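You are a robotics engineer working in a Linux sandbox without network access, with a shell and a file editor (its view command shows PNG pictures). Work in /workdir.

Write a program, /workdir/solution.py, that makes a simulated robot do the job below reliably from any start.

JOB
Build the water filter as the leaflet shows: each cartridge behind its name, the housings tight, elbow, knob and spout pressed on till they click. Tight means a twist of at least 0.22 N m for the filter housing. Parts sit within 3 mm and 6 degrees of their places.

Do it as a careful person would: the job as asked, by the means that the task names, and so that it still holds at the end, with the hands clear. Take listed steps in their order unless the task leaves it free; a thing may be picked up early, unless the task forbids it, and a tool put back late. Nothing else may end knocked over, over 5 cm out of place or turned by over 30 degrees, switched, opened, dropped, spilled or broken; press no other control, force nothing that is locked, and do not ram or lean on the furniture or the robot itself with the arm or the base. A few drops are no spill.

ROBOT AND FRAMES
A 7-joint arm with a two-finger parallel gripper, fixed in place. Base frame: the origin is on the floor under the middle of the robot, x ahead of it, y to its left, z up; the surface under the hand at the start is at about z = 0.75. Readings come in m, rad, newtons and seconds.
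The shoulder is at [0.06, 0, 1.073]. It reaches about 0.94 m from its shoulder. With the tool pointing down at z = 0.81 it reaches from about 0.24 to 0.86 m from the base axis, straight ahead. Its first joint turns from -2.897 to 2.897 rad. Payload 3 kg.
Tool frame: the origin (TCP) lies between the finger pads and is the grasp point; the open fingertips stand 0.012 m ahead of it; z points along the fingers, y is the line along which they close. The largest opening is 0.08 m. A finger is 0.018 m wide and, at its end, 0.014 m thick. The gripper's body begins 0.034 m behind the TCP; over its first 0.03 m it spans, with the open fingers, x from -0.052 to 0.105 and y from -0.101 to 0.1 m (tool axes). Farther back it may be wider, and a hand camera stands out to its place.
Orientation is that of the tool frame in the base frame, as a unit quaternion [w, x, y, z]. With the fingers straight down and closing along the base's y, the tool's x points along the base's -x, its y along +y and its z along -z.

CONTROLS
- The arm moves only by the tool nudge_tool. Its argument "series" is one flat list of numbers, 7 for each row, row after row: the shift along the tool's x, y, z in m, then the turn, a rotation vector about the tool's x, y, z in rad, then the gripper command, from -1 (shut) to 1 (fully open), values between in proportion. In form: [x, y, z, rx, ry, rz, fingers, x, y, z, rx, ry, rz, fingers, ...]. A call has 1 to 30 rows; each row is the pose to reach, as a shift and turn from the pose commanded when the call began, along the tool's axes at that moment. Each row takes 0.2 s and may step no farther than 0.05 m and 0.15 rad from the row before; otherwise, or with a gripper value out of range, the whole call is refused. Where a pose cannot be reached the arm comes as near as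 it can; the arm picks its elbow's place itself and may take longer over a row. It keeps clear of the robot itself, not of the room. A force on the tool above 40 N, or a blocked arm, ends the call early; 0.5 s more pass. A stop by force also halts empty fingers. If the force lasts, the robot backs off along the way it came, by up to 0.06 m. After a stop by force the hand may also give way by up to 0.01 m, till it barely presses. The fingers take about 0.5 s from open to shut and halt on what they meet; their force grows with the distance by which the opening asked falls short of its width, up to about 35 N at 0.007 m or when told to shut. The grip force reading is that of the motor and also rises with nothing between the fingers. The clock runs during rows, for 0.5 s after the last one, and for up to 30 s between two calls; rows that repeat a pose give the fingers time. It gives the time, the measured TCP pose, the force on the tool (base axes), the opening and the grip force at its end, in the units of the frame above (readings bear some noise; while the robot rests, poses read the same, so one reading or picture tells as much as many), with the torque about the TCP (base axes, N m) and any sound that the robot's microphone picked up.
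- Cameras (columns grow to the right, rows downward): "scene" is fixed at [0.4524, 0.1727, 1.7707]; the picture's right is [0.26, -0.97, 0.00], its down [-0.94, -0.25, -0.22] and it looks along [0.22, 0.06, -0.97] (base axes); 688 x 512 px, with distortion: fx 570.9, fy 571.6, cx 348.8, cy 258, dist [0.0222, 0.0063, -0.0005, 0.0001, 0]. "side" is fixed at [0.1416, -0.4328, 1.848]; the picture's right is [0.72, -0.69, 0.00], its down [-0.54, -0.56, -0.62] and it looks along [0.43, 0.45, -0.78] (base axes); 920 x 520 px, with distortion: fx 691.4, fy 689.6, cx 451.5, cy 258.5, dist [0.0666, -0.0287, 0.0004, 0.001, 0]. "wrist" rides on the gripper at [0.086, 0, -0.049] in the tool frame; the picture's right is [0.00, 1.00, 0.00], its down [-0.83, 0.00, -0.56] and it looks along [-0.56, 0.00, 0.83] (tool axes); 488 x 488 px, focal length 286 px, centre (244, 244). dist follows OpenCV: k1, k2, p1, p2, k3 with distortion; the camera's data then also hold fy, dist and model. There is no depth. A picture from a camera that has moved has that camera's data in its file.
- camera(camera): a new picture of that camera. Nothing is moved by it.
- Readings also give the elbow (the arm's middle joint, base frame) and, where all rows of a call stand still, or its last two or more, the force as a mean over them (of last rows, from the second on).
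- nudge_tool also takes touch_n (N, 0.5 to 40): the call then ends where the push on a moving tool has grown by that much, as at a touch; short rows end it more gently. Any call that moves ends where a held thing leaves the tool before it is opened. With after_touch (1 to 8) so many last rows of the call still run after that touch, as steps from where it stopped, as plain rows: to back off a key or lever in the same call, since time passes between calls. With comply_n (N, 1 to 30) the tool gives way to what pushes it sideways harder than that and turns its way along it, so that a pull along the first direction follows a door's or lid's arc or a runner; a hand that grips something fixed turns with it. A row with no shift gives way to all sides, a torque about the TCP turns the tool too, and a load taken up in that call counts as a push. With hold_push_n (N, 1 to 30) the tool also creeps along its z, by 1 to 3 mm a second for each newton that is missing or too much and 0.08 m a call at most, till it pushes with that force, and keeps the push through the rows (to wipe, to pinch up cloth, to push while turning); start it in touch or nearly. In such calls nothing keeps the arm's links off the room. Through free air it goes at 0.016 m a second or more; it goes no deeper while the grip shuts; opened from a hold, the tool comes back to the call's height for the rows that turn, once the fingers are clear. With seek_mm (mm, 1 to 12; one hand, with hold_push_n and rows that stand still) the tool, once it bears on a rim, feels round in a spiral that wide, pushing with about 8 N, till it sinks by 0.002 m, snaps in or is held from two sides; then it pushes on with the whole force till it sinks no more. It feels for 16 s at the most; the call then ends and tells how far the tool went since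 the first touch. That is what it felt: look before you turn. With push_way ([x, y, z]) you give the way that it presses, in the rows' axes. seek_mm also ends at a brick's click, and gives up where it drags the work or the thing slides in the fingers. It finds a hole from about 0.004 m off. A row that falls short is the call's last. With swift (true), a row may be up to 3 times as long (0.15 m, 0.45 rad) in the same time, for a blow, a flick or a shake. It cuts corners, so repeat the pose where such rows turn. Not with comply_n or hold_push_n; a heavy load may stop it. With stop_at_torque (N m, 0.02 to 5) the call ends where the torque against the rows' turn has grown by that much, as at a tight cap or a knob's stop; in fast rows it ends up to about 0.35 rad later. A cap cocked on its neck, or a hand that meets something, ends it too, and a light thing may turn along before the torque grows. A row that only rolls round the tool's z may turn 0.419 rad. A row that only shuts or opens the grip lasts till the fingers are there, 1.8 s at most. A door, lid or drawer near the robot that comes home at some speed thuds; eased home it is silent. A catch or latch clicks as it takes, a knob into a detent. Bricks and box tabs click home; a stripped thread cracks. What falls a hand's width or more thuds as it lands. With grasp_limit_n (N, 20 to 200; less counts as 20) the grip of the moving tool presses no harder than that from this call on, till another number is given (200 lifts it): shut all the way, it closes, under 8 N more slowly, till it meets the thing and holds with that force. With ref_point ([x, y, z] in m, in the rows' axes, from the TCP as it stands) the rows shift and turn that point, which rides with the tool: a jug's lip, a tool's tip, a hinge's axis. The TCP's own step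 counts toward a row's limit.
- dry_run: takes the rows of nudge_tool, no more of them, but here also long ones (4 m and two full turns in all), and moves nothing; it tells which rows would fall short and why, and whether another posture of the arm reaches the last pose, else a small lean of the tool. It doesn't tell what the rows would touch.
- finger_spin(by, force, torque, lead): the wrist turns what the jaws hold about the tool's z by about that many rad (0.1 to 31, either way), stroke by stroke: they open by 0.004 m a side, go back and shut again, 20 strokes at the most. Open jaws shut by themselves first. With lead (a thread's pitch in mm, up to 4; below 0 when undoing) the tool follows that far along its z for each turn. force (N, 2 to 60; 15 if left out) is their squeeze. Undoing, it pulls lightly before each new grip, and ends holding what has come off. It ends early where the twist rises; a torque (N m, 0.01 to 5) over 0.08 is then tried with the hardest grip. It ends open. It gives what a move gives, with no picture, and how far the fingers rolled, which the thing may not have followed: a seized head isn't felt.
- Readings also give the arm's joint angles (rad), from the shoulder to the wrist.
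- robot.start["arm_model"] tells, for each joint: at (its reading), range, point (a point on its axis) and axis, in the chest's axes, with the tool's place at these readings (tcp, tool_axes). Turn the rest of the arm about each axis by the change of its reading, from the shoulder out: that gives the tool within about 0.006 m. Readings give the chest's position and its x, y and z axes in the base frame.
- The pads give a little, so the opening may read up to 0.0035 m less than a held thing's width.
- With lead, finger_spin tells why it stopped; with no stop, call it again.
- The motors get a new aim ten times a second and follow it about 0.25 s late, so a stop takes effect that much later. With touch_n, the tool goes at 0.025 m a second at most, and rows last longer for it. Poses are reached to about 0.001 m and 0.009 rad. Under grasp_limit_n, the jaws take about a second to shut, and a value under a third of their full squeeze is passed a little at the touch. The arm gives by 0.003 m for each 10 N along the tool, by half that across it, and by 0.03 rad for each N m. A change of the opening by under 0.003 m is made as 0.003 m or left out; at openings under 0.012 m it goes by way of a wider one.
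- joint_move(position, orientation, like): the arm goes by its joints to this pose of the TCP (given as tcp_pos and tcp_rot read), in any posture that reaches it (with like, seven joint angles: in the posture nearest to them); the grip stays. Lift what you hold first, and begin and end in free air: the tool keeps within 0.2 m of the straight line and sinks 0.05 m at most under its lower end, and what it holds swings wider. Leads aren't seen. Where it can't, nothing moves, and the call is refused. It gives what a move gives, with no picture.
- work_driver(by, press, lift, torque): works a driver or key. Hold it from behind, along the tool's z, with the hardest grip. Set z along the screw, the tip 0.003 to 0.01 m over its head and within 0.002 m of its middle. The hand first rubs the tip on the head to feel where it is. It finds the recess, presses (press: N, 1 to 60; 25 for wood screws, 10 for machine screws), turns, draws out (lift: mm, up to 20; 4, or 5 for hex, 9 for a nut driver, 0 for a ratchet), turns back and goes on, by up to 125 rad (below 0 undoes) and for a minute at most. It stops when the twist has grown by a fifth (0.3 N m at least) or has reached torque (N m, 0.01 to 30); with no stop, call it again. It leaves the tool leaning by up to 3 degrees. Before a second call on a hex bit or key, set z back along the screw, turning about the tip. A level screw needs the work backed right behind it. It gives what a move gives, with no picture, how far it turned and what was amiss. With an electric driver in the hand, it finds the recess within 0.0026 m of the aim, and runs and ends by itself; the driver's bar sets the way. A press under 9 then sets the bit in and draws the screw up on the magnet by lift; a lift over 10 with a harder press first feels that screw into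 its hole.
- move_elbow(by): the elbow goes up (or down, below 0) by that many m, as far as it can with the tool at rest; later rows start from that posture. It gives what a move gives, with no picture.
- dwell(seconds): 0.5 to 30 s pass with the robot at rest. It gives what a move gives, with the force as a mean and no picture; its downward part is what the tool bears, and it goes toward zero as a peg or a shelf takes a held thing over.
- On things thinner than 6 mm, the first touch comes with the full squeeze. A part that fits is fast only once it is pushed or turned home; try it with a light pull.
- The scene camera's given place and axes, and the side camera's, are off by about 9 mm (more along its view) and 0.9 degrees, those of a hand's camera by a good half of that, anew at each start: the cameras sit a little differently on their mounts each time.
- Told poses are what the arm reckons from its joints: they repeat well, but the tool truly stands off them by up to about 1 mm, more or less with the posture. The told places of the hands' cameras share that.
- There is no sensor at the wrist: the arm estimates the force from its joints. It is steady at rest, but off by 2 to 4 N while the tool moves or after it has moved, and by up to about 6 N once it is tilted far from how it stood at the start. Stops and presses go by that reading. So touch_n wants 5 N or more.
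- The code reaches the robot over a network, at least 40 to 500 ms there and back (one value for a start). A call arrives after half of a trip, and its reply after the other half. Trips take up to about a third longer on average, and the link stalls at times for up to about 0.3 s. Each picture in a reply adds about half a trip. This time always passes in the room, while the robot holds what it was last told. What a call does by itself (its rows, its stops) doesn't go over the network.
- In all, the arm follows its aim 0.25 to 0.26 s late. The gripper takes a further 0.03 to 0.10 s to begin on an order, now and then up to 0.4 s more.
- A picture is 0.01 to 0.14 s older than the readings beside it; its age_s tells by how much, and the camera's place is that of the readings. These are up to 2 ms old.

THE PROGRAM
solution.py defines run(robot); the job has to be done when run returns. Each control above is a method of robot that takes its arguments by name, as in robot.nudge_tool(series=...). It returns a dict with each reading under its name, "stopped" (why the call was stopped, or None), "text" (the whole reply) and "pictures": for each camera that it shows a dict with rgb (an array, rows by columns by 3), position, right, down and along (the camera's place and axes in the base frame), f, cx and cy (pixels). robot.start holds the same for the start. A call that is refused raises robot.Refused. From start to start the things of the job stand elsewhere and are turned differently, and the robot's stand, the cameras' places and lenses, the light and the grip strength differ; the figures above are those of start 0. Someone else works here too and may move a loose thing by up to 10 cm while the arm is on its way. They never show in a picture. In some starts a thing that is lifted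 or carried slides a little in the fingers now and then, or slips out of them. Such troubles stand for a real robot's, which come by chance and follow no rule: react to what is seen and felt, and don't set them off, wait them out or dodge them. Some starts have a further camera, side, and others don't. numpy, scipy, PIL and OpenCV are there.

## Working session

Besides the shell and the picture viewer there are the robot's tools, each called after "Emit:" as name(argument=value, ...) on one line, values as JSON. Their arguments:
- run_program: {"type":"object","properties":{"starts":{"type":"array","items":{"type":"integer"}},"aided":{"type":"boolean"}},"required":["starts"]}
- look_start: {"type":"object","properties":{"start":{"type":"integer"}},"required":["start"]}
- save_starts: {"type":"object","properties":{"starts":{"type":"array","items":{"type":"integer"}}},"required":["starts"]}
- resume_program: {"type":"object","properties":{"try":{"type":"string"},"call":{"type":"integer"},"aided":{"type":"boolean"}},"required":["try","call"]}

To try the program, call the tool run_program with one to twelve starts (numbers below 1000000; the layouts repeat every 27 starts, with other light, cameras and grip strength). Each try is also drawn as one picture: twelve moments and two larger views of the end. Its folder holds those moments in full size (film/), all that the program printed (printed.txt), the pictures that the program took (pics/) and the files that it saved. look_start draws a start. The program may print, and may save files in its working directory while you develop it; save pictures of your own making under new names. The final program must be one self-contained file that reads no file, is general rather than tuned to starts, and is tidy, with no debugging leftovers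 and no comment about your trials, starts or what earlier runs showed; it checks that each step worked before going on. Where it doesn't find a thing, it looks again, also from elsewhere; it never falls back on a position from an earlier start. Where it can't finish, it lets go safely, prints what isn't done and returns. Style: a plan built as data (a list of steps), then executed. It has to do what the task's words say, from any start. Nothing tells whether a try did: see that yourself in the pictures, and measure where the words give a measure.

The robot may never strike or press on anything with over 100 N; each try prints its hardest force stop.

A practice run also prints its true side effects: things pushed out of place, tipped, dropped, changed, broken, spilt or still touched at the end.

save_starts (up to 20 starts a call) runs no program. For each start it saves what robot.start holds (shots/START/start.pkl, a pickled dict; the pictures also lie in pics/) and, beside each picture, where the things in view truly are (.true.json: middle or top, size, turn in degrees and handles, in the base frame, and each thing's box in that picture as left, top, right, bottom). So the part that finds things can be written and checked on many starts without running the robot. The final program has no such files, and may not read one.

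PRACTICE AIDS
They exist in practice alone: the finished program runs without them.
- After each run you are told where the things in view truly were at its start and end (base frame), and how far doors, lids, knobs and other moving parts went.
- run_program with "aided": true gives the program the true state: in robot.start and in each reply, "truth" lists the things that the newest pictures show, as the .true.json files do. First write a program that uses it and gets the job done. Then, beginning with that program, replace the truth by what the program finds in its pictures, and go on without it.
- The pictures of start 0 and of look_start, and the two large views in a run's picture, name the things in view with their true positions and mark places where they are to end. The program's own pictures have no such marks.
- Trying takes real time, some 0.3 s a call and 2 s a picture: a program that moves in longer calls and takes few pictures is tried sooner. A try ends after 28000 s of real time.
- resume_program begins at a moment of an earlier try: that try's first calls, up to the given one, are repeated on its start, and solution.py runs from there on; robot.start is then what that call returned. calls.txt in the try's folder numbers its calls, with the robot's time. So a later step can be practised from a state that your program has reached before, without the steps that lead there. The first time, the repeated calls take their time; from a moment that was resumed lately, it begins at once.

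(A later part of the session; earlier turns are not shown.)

```bash
cd /workdir; for s in 56 57 61 74; do grep "inspect seal" runs/018_start$s/trace.txt | tail -12 | head -5 | cut -c1-120; done; for s in 58 59 64 67 68; do grep "inspect seal" runs/018_start$s/trace.txt | cut -c1-120; done; grep -h END runs/018*/trace.txt; grep -h -B3 -A3 "stopped\|force" runs/018_start56/trace.txt | grep -v TOUCH | cut -c1-250 | head -20
```

```text
[109]   inspect seal ring [0.6, -3.0] 13.2 sup [0.68] err[-1.5, 1.5, -2.8] z0.778 t0
[125]   inspect seal ring [0.5, -2.4] 13.2 sup [0.7] err[-0.2, 0.7, -2.4] z0.778 t0
[141]   inspect seal ring [0.4, -2.7] 13.1 sup [0.68] err[-1.3, 1.1, -2.4] z0.778 t0
[158]   inspect seal ring [0.8, -3.2] 13.0 sup [0.75] err[0.2, 1.7, -3.1] z0.778 t0
[176]   inspect seal ring [0.6, -3.2] 13.0 sup [0.81] err[-0.1, 1.0, -3.4] z0.778 t0
[158]   inspect seal ring [0.6, -1.8] 12.3 sup [0.86] err[-0.8, 0.5, -1.4] z0.778 t0
[175]   inspect seal ring [0.5, -2.0] 13.2 sup [0.87] err[-1.3, 1.0, -1.6] z0.778 t0
[190]   inspect seal ring [0.6, -2.8] 13.0 sup [0.88] err[-1.0, 0.5, -2.5] z0.778 t0
[207]   inspect seal ring [0.8, -1.7] 12.4 sup [0.87] err[-1.2, 0.1, -1.4] z0.778 t0
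[224]   inspect seal ring [0.9, -2.9] 12.7 sup [0.87] err[-0.5, 0.4, -2.5] z0.778 t0
[115]   inspect seal ring [0.6, -2.2] 12.8 sup [0.73] err[-1.1, -0.4, -2.4] z0.778 t0
[134]   inspect seal ring [0.7, -2.2] 13.1 sup [0.71] err[-1.3, -0.2, -2.4] z0.778 t0
[150]   inspect seal ring [0.6, -2.3] 12.8 sup [0.74] err[-1.0, -0.5, -2.2] z0.778 t0
[169]   inspect seal ring [0.7, -2.5] 12.9 sup [0.73] err[-1.7, -0.3, -2.3] z0.778 t0
[185]   inspect seal ring [0.5, -2.6] 12.7 sup [0.72] err[-1.5, -0.4, -2.7] z0.778 t0
[135]   inspect seal ring [0.5, -2.5] 12.7 sup [0.88] err[0.6, -0.1, -2.6] z0.778 t0
[154]   inspect seal ring [0.7, -2.4] 12.5 sup [0.86] err[-0.3, 0.8, -2.3] z0.778 t0
[170]   inspect seal ring [1.1, -2.9] 12.9 sup [0.89] err[-0.1, 0.5, -2.8] z0.778 t0
[186]   inspect seal ring [1.1, -2.9] 12.6 sup [0.88] err[0.2, 0.4, -3.1] z0.778 t0
[200]   inspect seal ring [1.0, -2.9] 12.8 sup [0.88] err[0.0, 0.1, -2.8] z0.778 t0
[98]   inspect seal ring [0.1, -0.1] 0.8 sup [0.75] err[0.5, -0.8, 0.7] z0.778 t0
[141]   inspect seal ring [0.8, -2.9] 12.8 sup [0.88] err[-0.2, -0.7, -2.7] z0.778 t0
[159]   inspect seal ring [0.8, -0.5] 1.2 sup [0.8] err[0.3, -1.0, 0.2] z0.778 t0
[202]   inspect seal ring [0.7, -0.5] 1.6 sup [0.75] err[-0.2, -0.5, 0.3] z0.778 t0
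[90]   inspect seal ring [0.8, -1.1] 12.5 sup [0.66] err[0.7, -1.0, -0.5] z0.778 t0
[107]   inspect seal ring [0.2, -1.1] 12.2 sup [0.74] err[-0.2, -1.4, -0.7] z0.778 t0
[125]   inspect seal ring [0.3, -3.0] 13.2 sup [0.77] err[0.2, -1.6, -2.9] z0.778 t0
[141]   inspect seal ring [0.8, -3.3] 12.7 sup [0.79] err[0.6, -1.0, -3.3] z0.778 t0
[159]   inspect seal ring [0.9, -1.9] 12.9 sup [0.66] err[-0.1, -0.4, -1.2] z0.778 t0
[175]   inspect seal ring [1.0, -2.3] 12.1 sup [0.82] err[-0.2, -1.1, -2.2] z0.778 t0
[191]   inspect seal ring [0.4, -2.8] 13.2 sup [0.8] err[0.7, -0.9, -2.8] z0.778 t0
[208]   inspect seal ring [0.3, -3.3] 13.1 sup [0.67] err[-0.0, -0.0, -3.2] z0.778 t0
[226]   inspect seal ring [0.6, -0.7] 11.9 sup [0.66] err[0.1, -0.6, -0.1] z0.778 t0
[243]   inspect seal ring [0.6, -1.9] 0.9 sup [0.69] err[0.3, -0.8, -1.6] z0.778 t0
[284]   inspect seal ring [0.2, -0.5] 12.2 sup [0.68] err[-0.7, 0.4, -0.1] z0.778 t0
[300]   inspect seal ring [0.9, -1.0] 12.6 sup [0.79] err[0.6, -1.2, -1.2] z0.778 t0
[318]   inspect seal ring [0.6, -3.2] 13.0 sup [0.68] err[0.0, -0.9, -3.3] z0.778 t0
[337]   inspect seal ring [0.7, -2.3] 1.4 sup [0.74] err[0.4, -1.0, -2.2] z0.778 t0
[379]   inspect seal ring [0.5, -0.9] 1.5 sup [0.73] err[1.0, -1.1, -0.6] z0.778 t0
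[99]   inspect seal ring [0.6, -0.8] 1.7 sup [0.78] err[-1.1, 0.1, 0.3] z0.778 t0
[139]   inspect seal ring [2.2, -2.3] 13.1 sup [0.61] err[-0.6, 0.6, -8.3] z0.775 t15
[154]   inspect seal ring [0.5, -0.9] 12.8 sup [0.81] err[-1.6, 1.2, -0.1] z0.778 t0
[172]   inspect seal ring [0.4, -0.2] 1.7 sup [0.78] err[-1.3, 0.7, 1.2] z0.778 t0
[213]   inspect seal ring [0.8, -1.2] 12.5 sup [0.81] err[-1.6, 1.5, 0.5] z0.778 t0
[230]   inspect seal ring [1.0, -1.3] 12.7 sup [0.83] err[-0.9, 0.3, -0.5] z0.778 t0
[248]   inspect seal ring [0.9, -1.9] 12.0 sup [0.8] err[-0.4, 0.4, -0.3] z0.778 t0
[265]   inspect seal ring [0.5, -0.6] 1.7 sup [0.76] err[-1.3, 0.0, 1.0] z0.778 t0
[115]   inspect seal ring [0.6, -0.1] 0.6 sup [0.76] err[0.4, -0.2, 1.9] z0.778 t0
[155]   inspect seal ring [0.9, -0.2] 0.7 sup [0.8] err[0.4, -0.7, 1.6] z0.778 t0
[195]   inspect seal ring [0.8, -0.3] 1.4 sup [0.87] err[0.4, 0.1, 1.6] z0.778 t0
[124]   inspect seal ring [0.3, -0.6] 2.0 sup [0.76] err[-0.2, 0.7, -0.0] z0.778 t0
[167]   inspect seal ring [0.1, -1.8] 0.2 sup [0.77] err[-0.9, 0.7, -1.6] z0.778 t0
[212]   inspect seal ring [0.7, -0.3] 1.1 sup [0.78] err[-1.0, -0.2, -0.3] z0.778 t0
[291] END cpu 94 rss 346
[344] END cpu 124 rss 352
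[515] END cpu 152 rss 345
[827] END cpu 197 rss 355
[288] END cpu 113 rss 355
[781] END cpu 224 rss 353
[602] END cpu 195 rss 356
[648] END cpu 210 rss 355
[318] END cpu 95 rss 353
[85]   support base 0.54 err[-0.5, 0.8, -0.4]
[87]   hold sup 0.24 err[0.1, -1.6, -2.7] z0.797 t6
[87]   support base 0.53 err[-0.3, 1.1, -0.1]
[103]     nudge_tool {'touch_n': 8.0} z=0.7947 F [0.2, 0.0, -0.8] w 0.0505 stopped in row 1: the force on the tool passed its limit at 40 N (the readings are from after the stop); the commanded pose is now the measured one
[103]   feel left 1.9
[109]   inspect seal ring [0.6, -3.0] 13.2 sup [0.68] err[-1.5, 1.5, -2.8] z0.778 t0
[125]   inspect seal ring [0.5, -2.4] 13.2 sup [0.7] err[-0.2, 0.7, -2.4] z0.778 t0
[134]   feel left 1.6
[141]   inspect seal ring [0.4, -2.7] 13.1 sup [0.68] err[-1.3, 1.1, -2.4] z0.778 t0
[158]   inspect seal ring [0.8, -3.2] 13.0 sup [0.75] err[0.2, 1.7, -3.1] z0.778 t0
[168]   feel left 1.7
[176]   inspect seal ring [0.6, -3.2] 13.0 sup [0.81] err[-0.1, 1.0, -3.4] z0.778 t0
[188]   feel left 1.9
[195]   inspect seal ring [0.6, -2.9] 13.4 sup [0.84] err[0.4, 1.4, -2.8] z0.778 t0
[212]   inspect seal ring [0.2, -2.7] 12.9 sup [0.67] err[-1.3, 1.2, -2.4] z0.778 t0
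[228]   inspect seal ring [0.4, -2.9] 13.1 sup [0.8] err[0.5, 1.2, -2.7] z0.778 t0
[244]   inspect seal ring [0.3, -2.8] 13.0 sup [0.8] err[0.3, 1.3, -2.9] z0.778 t0
[255]   feel left 1.7
[262]   inspect seal ring [0.5, -2.8] 13.2 sup [0.67] err[-1.0, 0.9, -2.4] z0.778 t0
[276]   inspect seal ring [0.8, -3.3] 13.0 sup [0.74] err[0.2, 1.7, -3.1] z0.778 t0
```

```bash
cd /workdir; ls; wc -l src/*; cat src/a_frames.py src/b_parts.py
```

```text
cal.pkl
cam.py
col.pkl
dev.py
dv.py
exp.py
g7.pkl
geo.py
lg.py
lib0.py
meas2.py
meas3.py
mk.sh
mon.sh
mon.txt
montage.py
mp.py
o1.txt
o2.txt
ob.py
pics
pr.py
runs
sh.py
shots
solution.py
src
src_017
start0
sub.py
t1.py
t10.py
t11.py
t12.py
t13.py
t14.py
t15.py
t16.py
t17.py
t18.py
t19.py
t2.py
t20.py
t21.py
t22.py
t23.py
t24.py
t25.py
t26.py
t27.py
t28.py
t3.py
t4.py
t5.py
t6.py
t7.py
t8.py
t9.py
tr.py
tv.sh
viz
   107 src/a_frames.py
   275 src/b_parts.py
   309 src/c_arm.py
   293 src/d_view.py
   137 src/e_search.py
   401 src/f_bench.py
   160 src/g_route.py
   257 src/h_hand.py
   228 src/i_plan.py
  2167 total
"""Builds the water filter: rings, cartridges, housings, elbow, knob and spout.

Things are found by fitting their shapes to pictures of the wrist camera. Every grip, view and
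path is chosen against a height map of what was seen. PLAN, at the end, lists the steps.
"""
import copy
import re
from contextlib import suppress
from dataclasses import dataclass, replace
from functools import cached_property
from typing import Callable, NamedTuple

import cv2
import numpy as np
from scipy import ndimage
from scipy.spatial import ConvexHull, KDTree
from scipy.spatial.transform import Rotation

MM = 0.001
DEG = np.pi / 180
TABLE = 0.75
X, Y, Z = np.eye(3)


class Mishap(Exception):
    """Something did not go as planned; the step is tried again from a fresh look."""


# ---------------------------------------------------------------------------------------------
# Poses (4 x 4 matrices)
# ---------------------------------------------------------------------------------------------

def pose_of(at=(0, 0, 0), turn=(0, 0, 0)):
    """A pose from a place and a rotation vector."""
    pose = np.eye(4)
    pose[:3, :3] = Rotation.from_rotvec(turn).as_matrix()
    pose[:3, 3] = at
    return pose


def turned(axis, angle):
    return pose_of(turn=np.multiply(axis, angle))


def shifted(pose, by):
    return pose_of(at=by) @ pose


def placed(pose, points):
    """Points taken through a pose, or through each of a stack of poses."""
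    return np.asarray(points) @ np.swapaxes(pose[..., :3, :3], -1, -2) + pose[..., None, :3, 3]


def turn_of(pose):
    return Rotation.from_matrix(pose[..., :3, :3]).as_rotvec()


def between(first, second):
    """The second pose as seen from the first."""
    return np.linalg.inv(first) @ second


def unit(vectors):
    return vectors / (np.linalg.norm(vectors, axis=-1, keepdims=True) + 1e-12)


def length(vectors):
    return np.linalg.norm(vectors, axis=-1)


def wrapped(angle):
    return (angle + np.pi) % (2 * np.pi) - np.pi


def heading(angle):
    return np.array([np.cos(angle), np.sin(angle), 0.0])


def spread(low, high, spacing):
    """Evenly spaced values that include both ends."""
    return np.linspace(low, high, int(np.ceil(abs(high - low) / spacing - 1e-9)) + 1)


def some(points, most):
    return points[np.linspace(0, len(points) - 1, min(most, len(points))).astype(int)]


def lattice(*axes):
    return np.stack(np.meshgrid(*axes, indexing="ij"), -1).reshape(-1, len(axes))


def box_points(x, y, z, spacing):
    """Points on the faces of a box whose sides are given as ranges in mm."""
    points = lattice(*(spread(*side, spacing) for side in (x, y, z)))
    on_face = (points == points.min(0)).any(1) | (points == points.max(0)).any(1)
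    return points[on_face] * MM


def circle(axis, count):
    """Unit vectors all round an axis."""
    first = unit(np.cross(axis, X if abs(axis[0]) < 0.9 else Y))
    angles = (np.arange(count)[:, None] + 0.5) * 2 * np.pi / count
    return np.cos(angles) * first + np.sin(angles) * np.cross(axis, first)


SPINS = np.array([turned(Z, angle) for angle in np.arange(0, 360, 15) * DEG])
DOWNWARD = turned(Y, np.pi)


# ---------------------------------------------------------------------------------------------
# The parts: shapes (given in mm), ways to rest and ways to be gripped
# ---------------------------------------------------------------------------------------------

class Cone(NamedTuple):
    """A cylinder or cone. `edges` names what shows: rims a and b, and the sides s."""
    a: tuple
    b: tuple
    radius_a: float
    radius_b: float
    colour: str = ""
    edges: str = "abs"
    opaque: bool = True
    bulky: bool = True


class Grip(NamedTuple):
    tool: np.ndarray
    width: float
    opening: float
    cost: float


def upright(bottom, top, radius, colour="", edges="abs", at=(0, 0), top_radius=None, **flags):
    return Cone((*at, bottom), (*at, top), radius, top_radius or radius, colour, edges, **flags)


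def mark(height, radius, at=(0, 0)):
    """The rim of a hole."""
    return upright(height - 0.1, height, radius, edges="b", at=at, opaque=False, bulky=False)


def pipe(points, radius, colour, edges="s", **flags):
    return [Cone(a, b, radius, radius, colour, edges, **flags) for a, b in zip(points, points[1:])]


def rounded_edge(half_x, half_y, height, radius):
    x, y, z = half_x - radius, half_y - radius, height - radius
    return pipe([(-x, -y, z), (x, -y, z), (x, y, z), (-x, y, z), (-x, -y, z)], radius, "")


class Shape:
    """Cones, perhaps on a slab (half length, half width, height, colour), sampled in metres."""

    def __init__(self, cones, slab=None):
        self.slab = None if slab is None else np.array(slab[:3]) * MM
        rims, sides, coats, skin, solids = [], [], [], [], []
        for cone in cones:
            a, b = np.array(cone.a) * MM, np.array(cone.b) * MM
            radii = np.array([cone.radius_a, cone.radius_b]) * MM
            axis, span = unit(b - a), length(b - a)
            for name, centre, radius in zip("ab", (a, b), radii):
                if name in cone.edges:
                    out = circle(axis, int(14 + radius / (1.2 * MM)))
                    rims.append(np.c_[centre + radius * out, np.cross(axis, out)])
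            if "s" in cone.edges:
                count = int(np.clip(span / (3 * MM), 1, 10 + span / (16 * MM)))
                sides += [np.r_[a + share * (b - a), axis, np.interp(share, (0, 1), radii)]
                          for share in (np.arange(count) + 0.5) / count]
            if cone.colour:
                coats += [(cone.colour, point) for point in self.surface(a, b, radii, 6 * MM, 0.7)]
            if cone.bulky:
                skin.append(self.surface(a, b, radii, 1.3 * MM, 0.0))
            if cone.opaque:
                solids.append(np.r_[a, axis, span, radii.min()])
        if slab is not None:
            x, y, z = self.slab
            faces = box_points((-slab[0], slab[0]), (-slab[1], slab[1]), (0, slab[2]), 1.5)
            skin.append(faces[faces[:, 2] > 0])
            across = np.linspace(-0.93, 0.93, 9)
            coats += [(slab[3], point) for point in lattice(across * x, across * y, [z])]
        self.rims, self.sides = np.vstack(rims or [np.empty((0, 6))]), np.reshape(sides, (-1, 7))
        self.solids = np.reshape(solids, (-1, 8))
        self.skin = np.vstack(skin)
        self.coat = np.array([point for _, point in coats])
        self.coat_colour = np.array([colour for colour, _ in coats])
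        self.ground = "wood" if slab is not None and slab[3] == "green" else "ground"
        self.middle = (self.skin.min(0) + self.skin.max(0)) / 2
        self.size = length(self.skin - self.middle).max()

    @property
    def outline(self):
        return some(self.skin, 300)

    def joined(self, other, pose):
        """This shape with another one fixed to it."""
        whole = copy.copy(self)
        for name in ("rims", "sides", "solids", "skin", "coat"):
            rows = getattr(other, name).copy()
            rows[:, :3] = placed(pose, rows[:, :3])
            if rows.shape[1] > 3:
                rows[:, 3:6] = rows[:, 3:6] @ pose[:3, :3].T
            setattr(whole, name, np.vstack([getattr(self, name), rows]))
        whole.coat_colour = np.concatenate([self.coat_colour, other.coat_colour])
        whole.size = length(whole.skin - whole.middle).max()
        return whole

    @staticmethod
    def surface(a, b, radii, spacing, lid_from):
        """Points on a cone's wall and on its lids."""
        axis = unit(b - a)
        count = max(1, int(np.ceil(length(b - a) / spacing)))
        hoops = [(a + share * (b - a), np.interp(share, (0, 1), radii))
                 for share in ((np.arange(count) + 0.5) / count if lid_from else
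                               np.linspace(0, 1, count + 1))]
        for centre, radius in zip((a, b), radii):
            hoops += [(centre, r) for r in ([lid_from * radius] if lid_from else
                                            np.arange(0, radius, spacing))]
        return np.vstack([centre + radius * circle(axis, int(3 + 2 * np.pi * radius / spacing))
                          for centre, radius in hoops])


def grips_at(point, closing, width, leans, cost=0.0, clearance=10, backs=(0,)):
    """Grips on a point (mm) with the fingers closing along an axis and leaning about it."""
    facing = turned(Z, np.arctan2(-closing[0], closing[1]))
    return [Grip(pose_of(np.array(point) * MM) @ facing @ turned(Y, lean * DEG) @ DOWNWARD
                 @ pose_of(-back * MM * Z), width * MM, min(width + 2 * clearance, 80) * MM,
                 cost + 0.12 * back)
            for lean in leans for back in backs]


def both_ways(point, closing, *args, **options):
    """The same grips with the camera on either side."""
    return grips_at(point, closing, *args, **options) + grips_at(point, -closing, *args, **options)


@dataclass(eq=False)
class Kind:
    """A kind of thing.

    likely: the likeness from which it counts as seen; rests: its poses on level ground at height
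    zero, upright first; spacing: the step of a search for it; play: how far its height and tilt
    stray from a rest; faults: how it may sit amiss on its seat; stemmed: it stands upright only
    in a holder; squat: it can be let go tilted.
    """
    shape: Shape
    likely: float
    rests: tuple = (np.eye(4),)
    grips: tuple = ()
    round: bool = False
    spacing: float = 3.5 * MM
    play: tuple = (1 * MM, 0.4 * DEG)
    faults: tuple = ()
    stemmed: bool = False
    squat: bool = False

    def spins_freely(self, pose):
        """Whether turning it about the vertical changes nothing."""
        return self.round and abs(pose[2, 2]) > 0.9


def lying(radius, side=1):
    return pose_of(radius * MM * Z, side * 90 * DEG * Y)


def while_lying(radius, places, cost, leans=(0,)):
    """Grips from above that serve to shift a lying part. Places: (point, closing axis, width)."""
    return [grip._replace(tool=between(lying(radius, side), grip.tool))
            for side in (1, -1) for (along, across), closing, width in places
            for clearance, extra in ((8, 0), (4, 2))
            for grip in both_ways((side * along, across, radius), closing, width, leans, cost + extra,
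                                  clearance, backs=(12 - 0.6 * radius, 12 - 0.3 * radius))]


BOSSES = [(-88, 28), (0, 28), (88, 28)]
INLET, VALVE, OUTLET = (-108, -46), (0, -46), (108, -46)
PLATE_TOP, BOSS_TOP, SOCKET_TOP = 28, 42, 44
LEANS = range(-60, 61, 10)
STEEP_LEANS = [*range(-65, -24, 5), *range(25, 66, 5)]
SIDE_LEANS = [*range(-135, -74, 15), *range(75, 136, 15)]
TWISTED = tuple(turned(Z, angle * DEG) for angle in (-10, 10))

BASE = Kind(
    Shape(rounded_edge(135, 70, PLATE_TOP, 3)
          + [cone for at in BOSSES for cone in (
              upright(PLATE_TOP, 39.7, 23.8, "grey", at=at),
              upright(39.7, BOSS_TOP, 23.8, "", "b", at, 21.9),
              upright(BOSS_TOP, 55, 6, "", "s", at, bulky=False),
              upright(55, 58, 6, "", "b", at, 3, bulky=False))]
          + [cone for at in (INLET, OUTLET) for cone in (
              upright(PLATE_TOP, SOCKET_TOP, 11.7, "grey", at=at), mark(SOCKET_TOP, 8.2, at))]
          + [upright(PLATE_TOP, 33.3, 12, "grey", at=VALVE),
             upright(33.3, 45, 4, "", "s", VALVE)],
          slab=(135, 70, PLATE_TOP, "grey")),
    likely=0.45, spacing=8 * MM,
    grips=[grip for point, width, cost in (((0, 28, 42.5), 47.6, 0), ((*VALVE, 47.5), 8, 6),
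                                           ((*OUTLET, 45), 23.4, 9))
           for closing in (X, Y) for grip in both_ways(point, closing, width, (-20, 0, 20), cost, 7,
                                                       backs=(0, 3))])

BOARD = Kind(Shape(rounded_edge(160, 105, 8, 1), slab=(160, 105, 8, "green")), likely=0.3,
             spacing=12 * MM)
HOLDER = Shape([upright(0, 16, 14.4, "green"), mark(16, 6.5)])
HOLDERS = [(-100, 58, 8), (115, 58, 8)]

RING = Kind(
    Shape([upright(0.4, 3.6, radius, edges="ab", opaque=False, bulky=False) for radius in (29, 24.8)]
          + pipe([(*26.9 * heading(angle)[:2], 2) for angle in spread(0, 2 * np.pi, 0.4)],
                 2.05, "red", "")),
    grips=[Grip(pose_of((0, 27 * MM, tips * MM)) @ turned(X, -roll * DEG) @ turned(Z, side)
                @ DOWNWARD @ pose_of(-12 * MM * Z), 4.4 * MM, 16 * MM, cost + 0.1 * roll)
           for tips, cost in ((-0.3, 0.0), (0.8, 1.0)) for roll in (0, 4, 8, 12)
           for side in (0, np.pi)],
    likely=0.36, rests=(np.eye(4), pose_of(8 * MM * Z)), round=True, spacing=2 * MM,
    play=(3 * MM, 3 * DEG), faults=tuple(pose_of(6.7 * MM * Z, 14 * DEG * axis) for axis in circle(Z, 10)))
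SEAL_PRESS, = grips_at((0, 0, 15), Y, 50, (0,), clearance=12)


def cartridge(colour, body_colour, likely):
    return Kind(
        Shape([upright(0, 5, 20.8, colour), upright(5, 85, 19.8, body_colour, "s"),
               upright(85, 90, 20.8, colour), mark(90, 6.5), mark(0, 6.5)]),
        likely, rests=(np.eye(4), lying(20.8)), round=True,
        grips=grips_at((0, 0, 72), Y, 40, LEANS, clearance=12, backs=(0, 4))
        + [grip for height in (20, 45, 70) for clearance, back in ((10, 0), (4, 6))
           for grip in grips_at((0, 0, height), Y, 40, SIDE_LEANS, 1.0, clearance, (back,))])


SEDIMENT = cartridge("white", "white", 0.47)
CARBON = cartridge("black", "black", 0.35)
MINERAL = cartridge("orange", "grit", 0.55)

CAP_GRIP, = grips_at((0, 0, 127), Y, 40, (0,))
HOUSING = Kind(
    Shape([upright(0, 14.5, 29.2, "blue"), upright(14.5, 104, 28, "", "s"),
           upright(104, 110, 28.4, "blue"), upright(110, 126, 20, "blue", "as"),
           upright(126, 128, 20, "blue", "b", top_radius=18)]),
    likely=0.42, rests=(np.eye(4), lying(29)), round=True,
    grips=grips_at((0, 0, 125.5), Y, 40, range(-20, 21, 10), backs=(0, 2.5))
    + grips_at((0, 0, 105), Y, 57, LEANS, cost=2.5)
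    + [grip for height in (35, 65, 90) for clearance, back in ((10, 0), (4, 6))
       for grip in grips_at((0, 0, height), Y, 56.5, SIDE_LEANS, 2.5, clearance, (back,))])

KNOB = Kind(
    Shape([upright(0, 18.5, 14.7, "blue"), upright(18.5, 20, 14.7, "blue", "", top_radius=13),
           mark(0, 4.2)]),
    likely=0.45, rests=(np.eye(4), lying(14.6), pose_of(20 * MM * Z, np.pi * Y)),
    round=True, squat=True, spacing=3 * MM,
    grips=grips_at((0, 0, 10), Y, 29.3, range(-150, 151, 10), clearance=8, backs=(4.5, 7, 9)))

ELBOW = Kind(
    Shape([upright(0, 1.8, 4.3, "", "a", top_radius=6), upright(1.8, 14, 6, "white", "s"),
           upright(14, 40, 9.5, "white"), Cone((0, -6, 32), (0, -26, 32), 8, 8, "white", "bs"),
           Cone((0, -26, 32), (0, -30, 32), 7, 7, "blue", "bs")]),
    rests=(np.eye(4), lying(9.5), lying(9.5, -1), pose_of(40 * MM * Z, np.pi * Y)),
    grips=both_ways((0, 0, 30), X, 19, LEANS, clearance=8, backs=(0, 3))
    + both_ways((0, -10.2, 32), Y, 39.5, STEEP_LEANS, cost=1.0, clearance=7, backs=(5, 8, 11))
    + both_ways((0, -10.2, 29), Y, 39.5, (-150, -135, 135, 150), cost=1.0, clearance=7,
                backs=(6, 9, 12))
    + while_lying(9.5, [((36, -10.2), Y, 39.5), ((20, 0), X, 40), ((20, 5), X, 40),
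                        ((32, -23), X, 16)], cost=1.0),
    likely=0.38, spacing=3 * MM, play=(2 * MM, 4 * DEG), faults=TWISTED, stemmed=True, squat=True)

SPOUT_RISE = [(0, -30 + 30 * np.cos(a), 135 + 30 * np.sin(a)) for a in spread(0, np.pi / 2, 0.3)]
SPOUT_FALL = [(0, -42 - 19 * np.sin(a), 146 + 19 * np.cos(a)) for a in spread(0, np.pi / 2, 0.4)]
TUBE = 4.75
SPOUT = Kind(
    Shape([upright(0, 1.8, 4.3, "", "a", top_radius=6), upright(1.8, 14, 6, "chrome", "s"),
           upright(14, 40, 12.8, "grey"), upright(40, 135, TUBE, "chrome", "s"),
           *pipe(SPOUT_RISE[:-1], TUBE, "chrome"),
           *pipe(SPOUT_RISE[-2:] + SPOUT_FALL[:2], TUBE, "grey"),
           *pipe(SPOUT_FALL[1:], TUBE, "chrome"),
           Cone(SPOUT_FALL[-1], (0, -61, 127), TUBE, TUBE, "chrome", "bs")]),
    rests=(pose_of(2 * MM * Z, 2.8 * DEG * X),
           *(pose_of(height * MM * Z, side * slope * DEG * Y)
             for height, slope in ((15.4, 93.6), (13, 90)) for side in (1, -1))),
    grips=grips_at((0, -2, 144), X, 10, (0,), clearance=9)
    + grips_at((0, -2, 144), -X, 10, (0,), cost=3.0, clearance=9)
    + both_ways((0, 0, 116), Y, 10, (-65, -55, -45, 45, 55, 65), 2.0, clearance=7, backs=(7, 9, 10.5))
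    + both_ways((0, 0, 102), Y, 10, (-65, -60, 60, 65), 2.0, clearance=7, backs=(7, 9, 10.5))
    + while_lying(13, [((29, 0), Y, 26)], 1.0, (-20, 0, 20))
    + while_lying(5, [((along, 0), Y, 10) for along in (65, 95, 120)], 2.0, (-20, 0, 20)),
    likely=0.33, play=(3 * MM, 3 * DEG), faults=TWISTED, stemmed=True)
```

```bash
cd /workdir; cat src/h_hand.py src/i_plan.py
```

```text
# ---------------------------------------------------------------------------------------------
# Taking, carrying and fastening
# ---------------------------------------------------------------------------------------------

TIGHTENING_TORQUE = 0.32
THREAD_PITCH = 3.0
PROBES = [*(4 * MM * circle(Z, 6)), *(7.5 * MM * circle(Z, 10))]
SLIDES = [np.array([aside * MM, 0, down * MM, 0, pitch * DEG, 0]) for aside, down, pitch in (
    (0, 0, 0), (0, 6, 0), (0, 12, 0), (-6, 0, 0), (6, 0, 0), (0, 0, -8), (0, 0, 8), (0, 0, -16), (0, 0, 16))]


class Hold:
    """Follows a part in the fingers by how its look changes from the moment of the grasp.

    A part is taken to slide downward, unless the picture leaves no doubt that it went aside."""

    def __init__(self, kind, in_hand, tool, view):
        self.shape, self.downward = kind.shape, self.downward_in(tool)
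        first = self.appearance(tool @ in_hand, tool, view, (2 * MM, 2 * MM))
        self.bias, self.clarity = between(first.pose, tool @ in_hand), first.support

    @staticmethod
    def downward_in(tool):
        return np.arctan2(-tool[2, 0], -tool[2, 2])

    def appearance(self, pose, tool, view, leeway, slide=None):
        """The fit to a view: a close one, or a loose one that begins with the part slid."""
        guess = Guess(Body(self.shape, pose), tool @ turned(Y, self.downward),
                      [leeway[0], 0.5 * MM, leeway[1], 2 * DEG, 3 * DEG, 3 * DEG])
        if slide is not None:
            guess.change, guess.doubt = slide, guess.doubt * [1, 1, 2, 1, 3, 1]
        fit([view], [guess], blur=2 if slide is None else 6)
        return guess

    def update(self, in_hand, tool, view):
        """The part's pose in the tool's frame, given where it was before."""
        swing, self.downward = self.downward_in(tool) - self.downward, self.downward_in(tool)
        across_sight = length(unit(tool[:3, 3] - view.eye)[:2])
        likely = (0.03 + np.array([np.sin(swing) ** 2, 2 * across_sight ** 6])) * MM
        pose = tool @ in_hand @ np.linalg.inv(self.bias)
        best = self.appearance(pose, tool, view, likely)
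        for leeway, gain in ((likely, 0.1), ((3 * MM, 2 * MM), 0.3)):
            if best.support < self.clarity - gain:
                rival = max((self.appearance(pose, tool, view, leeway, slide) for slide in SLIDES),
                            key=lambda guess: guess.support)
                if rival.support > best.support + gain:
                    best = rival
        if best.support < support([view], Body(self.shape, pose)) + 0.15:
            return in_hand
        return between(tool, best.pose @ self.bias)


class Hand:
    """What the hand can do with things. Each action checks itself, and raises Mishap if amiss."""

    def __init__(self, bench):
        self.bench, self.arm, self.hold = bench, bench.arm, None

    def approach(self, thing, grip, views):
        """Brings the open fingers round a thing, after a last look from just before it."""
        bench, arm = self.bench, self.arm
        bench.tried.append(thing.pose @ grip.tool)
        arm.set_fingers(grip.opening)
        bench.go(thing.pose @ grip.tool @ BACK_OUT)
        view = bench.snap()
        bench.refine(thing, [*views, view], 2 * MM)
        if bench.support(thing, [view]) < 0.25:
            thing.found = False
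            raise Mishap("it is not where it was seen")
        tool = thing.pose @ grip.tool
        arm.move_freely(tool @ pose_of(-0.03 * Z))
        if arm.feel(tool) > 2.5 * MM:
            arm.move(tool @ BACK_OUT)
            raise Mishap("the fingers met something on their way to it")

    def grasp(self, thing, grip, views):
        bench, arm = self.bench, self.arm
        self.approach(thing, grip, views)
        arm.set_fingers(0)
        if abs(arm.width - grip.width) > 3 * MM:
            self.back_out(grip.opening)
            raise Mishap("the fingers did not close on it as they should")
        bench.held, bench.grip = thing, grip
        self.hold = Hold(thing.kind, bench.in_hand, arm.pose, bench.snap())

    def rise(self, height):
        arm = self.arm
        return arm.move(arm.within_reach(shifted(arm.pose, height * Z)), 0.006)

    def back_out(self, opening):
        arm = self.arm
        arm.set_fingers(opening)
        arm.expect_free(arm.move(arm.within_reach(arm.pose @ BACK_OUT), 0.008))

    def let_go(self, opening=None):
        bench = self.bench
        bench.held.pose, bench.held = self.arm.pose @ bench.in_hand, None
        self.back_out(opening or bench.grip.opening)

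    def check_hold(self, view):
        """Sees how the part sits in the fingers. Returns how far it has strayed."""
        bench, before = self.bench, self.bench.load()
        in_hand = self.hold.update(bench.in_hand, self.arm.pose, view)
        bench.grip = bench.grip._replace(tool=np.linalg.inv(in_hand))
        return length(bench.load() - before).max()

    def over(self, place, height):
        """The tool's pose that has the part at some height over a place."""
        return shifted(place.pose, height * Z) @ self.bench.grip.tool

    def aim(self, place):
        """Checks by sight both the hold and the thing that the part is to go on."""
        bench, view = self.bench, self.bench.snap()
        if self.check_hold(view) > 6 * MM:
            raise Mishap("it has slid in the fingers")
        if place.carrier:
            bench.refine(place.carrier, [view], 2 * MM)
            if bench.support(place.carrier, [view]) < 0.25:
                place.carrier.found = False
                raise Mishap(f"the {place.carrier.name} is not where it was seen")

    def bring(self, place):
        """Carries the part to just above a place."""
        bench, arm = self.bench, self.arm
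        bench.tried.append(self.over(place, 0))
        low = self.over(place, place.depth + 5 * MM)
        outline = np.vstack([placed(low, np.vstack([HAND, bench.load()])),
                             *finger_points(low[None], arm.width)])
        bench.go(arm.within_reach(shifted(low, max(bench.relief().lift_to_clear(outline), 0) * Z)))
        self.aim(place)
        arm.move_freely(self.over(place, place.depth + 5 * MM), 0.01)
        self.aim(place)
        arm.move_freely(self.over(place, place.depth + 4 * MM))

    def drop(self, place):
        """Lets a ring fall over its boss; the fingers part no more than the pin allows."""
        self.arm.feel(self.over(place, 0))
        self.let_go(9 * MM)

    def height_over(self, place):
        return (self.arm.pose - self.over(place, 0))[2, 3]

    def lower(self, place):
        """Lowers the part until it bears on something. Tells whether it went in."""
        arm = self.arm
        arm.feel(shifted(arm.pose, -(self.height_over(place) + 4 * MM) * Z), 6)
        if self.height_over(place) > 4 * MM and not arm.clicked:
            arm.push_down(8, 3 * MM)
        return self.height_over(place) < 6.5 * MM or arm.clicked

    def insert(self, place):
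        """Lowers the part into a place; if it lands on the rim, it is tried a little aside."""
        if self.lower(place):
            return
        for aside in PROBES:
            self.rise(4 * MM)
            self.arm.move_freely(shifted(self.over(place, place.depth + 4 * MM), aside))
            self.arm.feel(shifted(self.arm.pose, -8 * MM * Z), 6)
            if self.height_over(place) < place.depth - 2.5 * MM and self.lower(place):
                return
        raise Mishap("it did not find its way in")

    def stand(self, place):
        """Lowers the part until it stands, and lets go."""
        if place.depth:
            self.insert(place)
        elif self.arm.feel(self.over(place, -4 * MM)) > 10 * MM:
            raise Mishap("it came to rest too high")
        self.let_go()

    def cover(self, place):
        """Lowers a housing over its cartridge onto the thread, and lets go."""
        arm = self.arm
        if arm.feel(self.over(place, 12 * MM)) > 3 * MM:
            raise Mishap("it caught on its way down")
        self.aim(place)
        arm.move(self.over(place, 11 * MM))
        arm.feel(self.over(place, -4 * MM))
        if self.height_over(place) > 6 * MM:
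            arm.push_down(8, 5 * MM)
        if self.height_over(place) > 6 * MM:
            raise Mishap("it came to rest too high")
        self.let_go()

    def press(self, place):
        """Pushes the part in, harder each time, until it clicks, and lets go."""
        self.insert(place)
        for force, seek in ((16, 0), (24, 0), (30, 3 * MM), (30, 0)):
            if not self.arm.clicked:
                self.arm.push_down(force, seek)
        self.let_go()

    def straddle(self, tools, costs, opening):
        """Takes the open fingers down to the cheapest of some tool poses, and returns it."""
        if not np.isfinite(costs).any():
            raise Mishap("its seat is out of reach")
        tool = tools[np.argmin(costs)]
        self.bench.tried.append(tool)
        self.arm.set_fingers(opening)
        self.bench.go(tool @ BACK_OUT)
        if self.arm.feel(tool) > 2.5 * MM:
            raise Mishap("the fingers met something on their way down")
        return tool

    def pat_down(self, thing, seat):
        """Centres a ring on its boss and presses it down on both sides, for it may hang askew."""
        bench, arm = self.bench, self.arm
        slope = thing.pose[:3, 2] - Z
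        across = unit(slope) if length(slope) > 6 * DEG else arm.pose[:3, 1]
        tools = seat @ SPINS @ SEAL_PRESS.tool
        costs = Room(bench, thing, bench.base).costs(tools, np.full(len(tools), SEAL_PRESS.opening))
        costs -= 20 * (tools[:, :3, 1] @ across) ** 2 + tools[:, :3, 1] @ arm.pose[:3, 1]
        tool = self.straddle(tools, costs, SEAL_PRESS.opening)
        arm.set_fingers(SEAL_PRESS.width + 10 * MM)
        arm.move_freely(shifted(tool, 18 * MM * Z), 0.006)
        arm.set_fingers(SEAL_PRESS.width)
        arm.feel(tool)
        self.back_out(SEAL_PRESS.width + 4 * MM)

    def tighten(self, thing, seat):
        """Screws a standing housing down until the twist is reached."""
        bench, arm = self.bench, self.arm
        tools = shifted(seat, (thing.pose - seat)[2, 3] * Z) @ SPINS @ CAP_GRIP.tool
        costs = Room(bench, thing).costs(tools, np.full(len(tools), CAP_GRIP.opening))
        self.straddle(tools, costs, CAP_GRIP.opening)
        for _ in range(3):
            stopped = arm.note(bench.robot.finger_spin(by=16, force=30, torque=TIGHTENING_TORQUE,
                                                       lead=THREAD_PITCH))
            if stopped:
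                break
        self.back_out(CAP_GRIP.opening)
        if "rose to the torque" not in (stopped or ""):
            raise Mishap(f"it did not come tight ({stopped})")

    def slide(self, thing, shift, views):
        """Slides a thing along the table."""
        bench, arm = self.bench, self.arm
        costs = Room(bench).rate(thing.kind, [thing.pose])[0][0] + [grip.cost for grip in thing.kind.grips]
        if not np.isfinite(costs).any():
            raise Mishap(f"there is no way to grip the {thing.name}")
        grip = thing.kind.grips[np.argmin(costs)]
        self.grasp(thing, grip, views)
        try:
            arm.expect_free(arm.move(shifted(arm.pose, shift), 0.005))
        finally:
            self.let_go()

    def recover(self):
        """Gets the hand back into free air, and notes a part that it has lost."""
        bench, arm = self.bench, self.arm
        if bench.held and arm.width < bench.grip.width / 2:
            lost, bench.held = bench.held, None
            lost.pose, lost.found = arm.pose @ bench.in_hand, False
            arm.note(bench.robot.dwell(seconds=2))
        self.rise(0.025)


# ---------------------------------------------------------------------------------------------
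# The plan and its execution
# ---------------------------------------------------------------------------------------------

ATTEMPTS = 12


class Step(NamedTuple):
    """A part and its seat on the base (mm).

    It is let go `release` above the seat, after going `depth` into or over what takes it.
    `fasten` takes it there from just above. `secure` follows, with `secure_grip`, once it is on
    its seat to within `leeway` (mm and degrees).
    """
    name: str
    kind: Kind
    at: tuple
    height: float
    depth: float
    fasten: Callable
    release: float = 0.0
    secure: Callable = None
    secure_grip: Grip = None
    leeway: tuple = (3, 4.5)

    @property
    def seat(self):
        return pose_of(np.r_[self.at, self.height] * MM)

    def goal(self, base):
        return Place(base, shifted(self.seat, self.release * MM * Z), self.depth * MM)

    def misfit(self, base, thing):
        """How far a part is aside of the seat and above it, and by what angle it is turned."""
        offset = between(base.pose @ self.seat, thing.pose)
        angle = np.arccos(min(offset[2, 2], 1)) if self.kind.round else length(turn_of(offset))
        return length(offset[:2, 3]), offset[2, 3], angle

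    def is_engaged(self, base, thing):
        aside, above, angle = self.misfit(base, thing)
        return (thing.found and aside < self.leeway[0] * MM and above < 12 * MM
                and angle < self.leeway[1] * DEG)

    def is_home(self, base, thing):
        aside, above, angle = self.misfit(base, thing)
        return aside < 2.5 * MM and above < 2.2 * MM and angle < 4.5 * DEG


class Builder:
    """Carries out the steps of a plan, and checks each of them."""

    def __init__(self, robot, plan):
        self.robot, self.to_do = robot, list(plan)
        self.bench = Bench(robot, [Thing(step.name, step.kind) for step in plan])
        self.hand, self.arm = Hand(self.bench), self.bench.arm
        self.approved_site, self.tries_with_grip = np.zeros(3), 0

    def attempt(self, name, stage):
        """Repeats a stage until it tells of success."""
        troubled = False
        for _ in range(ATTEMPTS):
            try:
                if troubled:
                    self.hand.recover()
                troubled = False
                if stage():
                    return True
            except (Mishap, self.robot.Refused) as trouble:
                print(f"{name}: {trouble}")
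                troubled = True
        return False

    def strain(self, shift):
        """The cost of the most awkward step that is left, with the base shifted."""
        trial, worst = copy.copy(self.bench), 0.0
        trial.base = replace(trial.base, pose=shifted(trial.base.pose, shift))
        for step in self.to_do:
            part = Thing(step.name, replace(step.kind, grips=[step.secure_grip]) if step.secure else step.kind)
            part.found, trial.loose = True, [part]
            worst = max(worst, Route(trial, part, step.goal(trial.base)).direct.min())
            trial.join_to_base(part, step.seat)
        return min(worst, DEAD_END_COST)

    def better_site(self):
        """The shift of the base toward the robot that is needed to reach all its seats, if any."""
        bench, base = self.bench, self.bench.base
        best, least = None, self.strain(np.zeros(3)) - 2.5
        relief, homeward = bench.relief(base), self.arm.linkage.azimuth(base.middle) + np.pi
        for distance in (0.04, 0.08, 0.12, 0.16):
            for shift in (distance * heading(homeward + veer) for veer in (0, -0.3, 0.3, -0.7, 0.7)):
                swept = base.outline + np.linspace(shift / 4, shift, 4)[:, None]
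                if least > 3 + 15 * distance and relief.is_bare(swept) and bench.indoors(swept, 0.01).all():
                    cost = self.strain(shift) + 15 * distance
                    if cost < least:
                        best, least = shift, cost
        return best

    def base_is_handy(self):
        """Tells whether the base stands well; if not, it is slid nearer."""
        bench, base = self.bench, self.bench.base
        bench.find_missing()
        if length(base.pose[:3, 3] - self.approved_site) > 0.015:
            shift = self.better_site()
            if shift is not None:
                self.hand.slide(base, shift, bench.locate(base))
                bench.locate(base)
                return False
            self.approved_site = base.pose[:3, 3].copy()
        return True

    def take(self, step, thing):
        bench = self.bench
        views = bench.locate(thing)
        grip = Route(bench, thing, step.goal(bench.base)).first_grip()
        if grip is None:
            bench.loose.sort(key=lambda each: each is thing)
            raise Mishap("no grip leads to its place")
        self.hand.grasp(thing, grip, views)
        self.tries_with_grip, self.arm.clicked = 0, False

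    def deliver(self, step, give_up=False):
        """Takes the held part to its place and tells so, or else to a stop on the way."""
        bench, hand, thing = self.bench, self.hand, self.bench.held
        self.tries_with_grip += 1
        hand.check_hold(bench.snap())
        bench.find_missing()
        route = Route(bench, thing, step.goal(bench.base))
        place = route.destination(give_up or self.tries_with_grip % 4 == 0)
        hand.bring(place)
        if place.carrier is not bench.base:
            hand.stand(place)
            return False
        step.fasten(hand, place)
        thing.pose = route.goal.pose
        return True

    def inspect(self, thing, seat):
        """Looks at a part on its seat from two sides, to see how it sits."""
        bench, base = self.bench, self.bench.base
        thing.pose = base.pose @ seat
        views = [bench.look_at_thing(thing)]
        views.append(bench.look_at_thing(thing, views))
        base.found = bench.refine(base, views).support > 0.3
        doubt = np.r_[np.array([2, 2, 3]) * MM, np.array([1.5, 1.5, 4]) * DEG]
        poses = base.pose @ seat @ np.array([np.eye(4), *thing.kind.faults])
        guesses = [Guess(Body(thing.kind.shape, pose), pose, doubt) for pose in poses]
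        for guess in guesses:
            fit(views, [guess], bench.bodies(thing))
        best = max(guesses, key=lambda guess: guess.support + 0.02 * (guess is guesses[0]))
        thing.pose, thing.found = best.pose, best.support > 0.3
        if not (base.found and thing.found):
            raise Mishap("it is not to be seen in its place")

    def advance(self, step):
        """Takes a step's part one stage on. Tells whether it is now home."""
        bench, base, pressed = self.bench, self.bench.base, step.fasten is Hand.press
        thing = next(thing for thing in bench.loose if thing.kind is step.kind)
        if not bench.held and not self.base_is_handy():
            return False
        if not bench.held and not step.is_engaged(base, thing):
            self.take(step, thing)
            self.arm.expect_free(self.hand.rise(0.025))
        if bench.held:
            if not self.deliver(step):
                return False
        elif pressed and not self.arm.clicked:
            self.take(step, thing)
            self.hand.press(step.goal(base))
        if step.secure:
            step.secure(self.hand, thing, base.pose @ step.seat)
        self.inspect(thing, step.seat)
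        if not step.is_home(base, thing) or pressed and not self.arm.clicked:
            return False
        bench.join_to_base(thing, step.seat)
        return True

    def do(self, step):
        self.bench.tried.clear()
        return self.attempt(step.name, lambda: self.advance(step))

    def build(self):
        if self.attempt("looking round", self.bench.survey):
            while self.to_do and self.do(self.to_do[0]):
                self.to_do.pop(0)

    def withdraw(self):
        """Puts down what the hand still holds, and takes the hand clear."""
        bench, arm = self.bench, self.arm

        def put_aside():
            if bench.held:
                self.deliver(self.to_do[0], give_up=True)
            return True

        def leave():
            if bench.held:
                arm.feel(shifted(arm.pose, (TABLE - arm.pose[2, 3]) * Z))
                self.hand.let_go()
            return not self.hand.rise(max(TABLE + 0.28 - arm.pose[2, 3], 0.01))

        self.attempt("putting down", put_aside)
        self.attempt("withdrawing", leave)


PLAN = [
    *(Step("seal ring", RING, boss, PLATE_TOP, 0, Hand.drop, release=17,
           secure=Hand.pat_down, secure_grip=SEAL_PRESS, leeway=(8, 25)) for boss in BOSSES),
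    Step("sediment cartridge", SEDIMENT, BOSSES[0], BOSS_TOP, 16, Hand.stand),
    Step("carbon cartridge", CARBON, BOSSES[1], BOSS_TOP, 16, Hand.stand),
    Step("mineral cartridge", MINERAL, BOSSES[2], BOSS_TOP, 16, Hand.stand),
    *(Step("housing", HOUSING, boss, 32, 94, Hand.cover, release=6,
           secure=Hand.tighten, secure_grip=CAP_GRIP) for boss in BOSSES),
    Step("elbow", ELBOW, INLET, 30, 14, Hand.press),
    Step("knob", KNOB, VALVE, 33.3, 12, Hand.press),
    Step("spout", SPOUT, OUTLET, 30, 14, Hand.press),
]


def run(robot):
    builder = Builder(robot, PLAN)
    builder.build()
    builder.withdraw()
    if builder.to_do:
        print("Not done:", ", ".join(step.name for step in builder.to_do))
    else:
        print("The water filter is built.")
```

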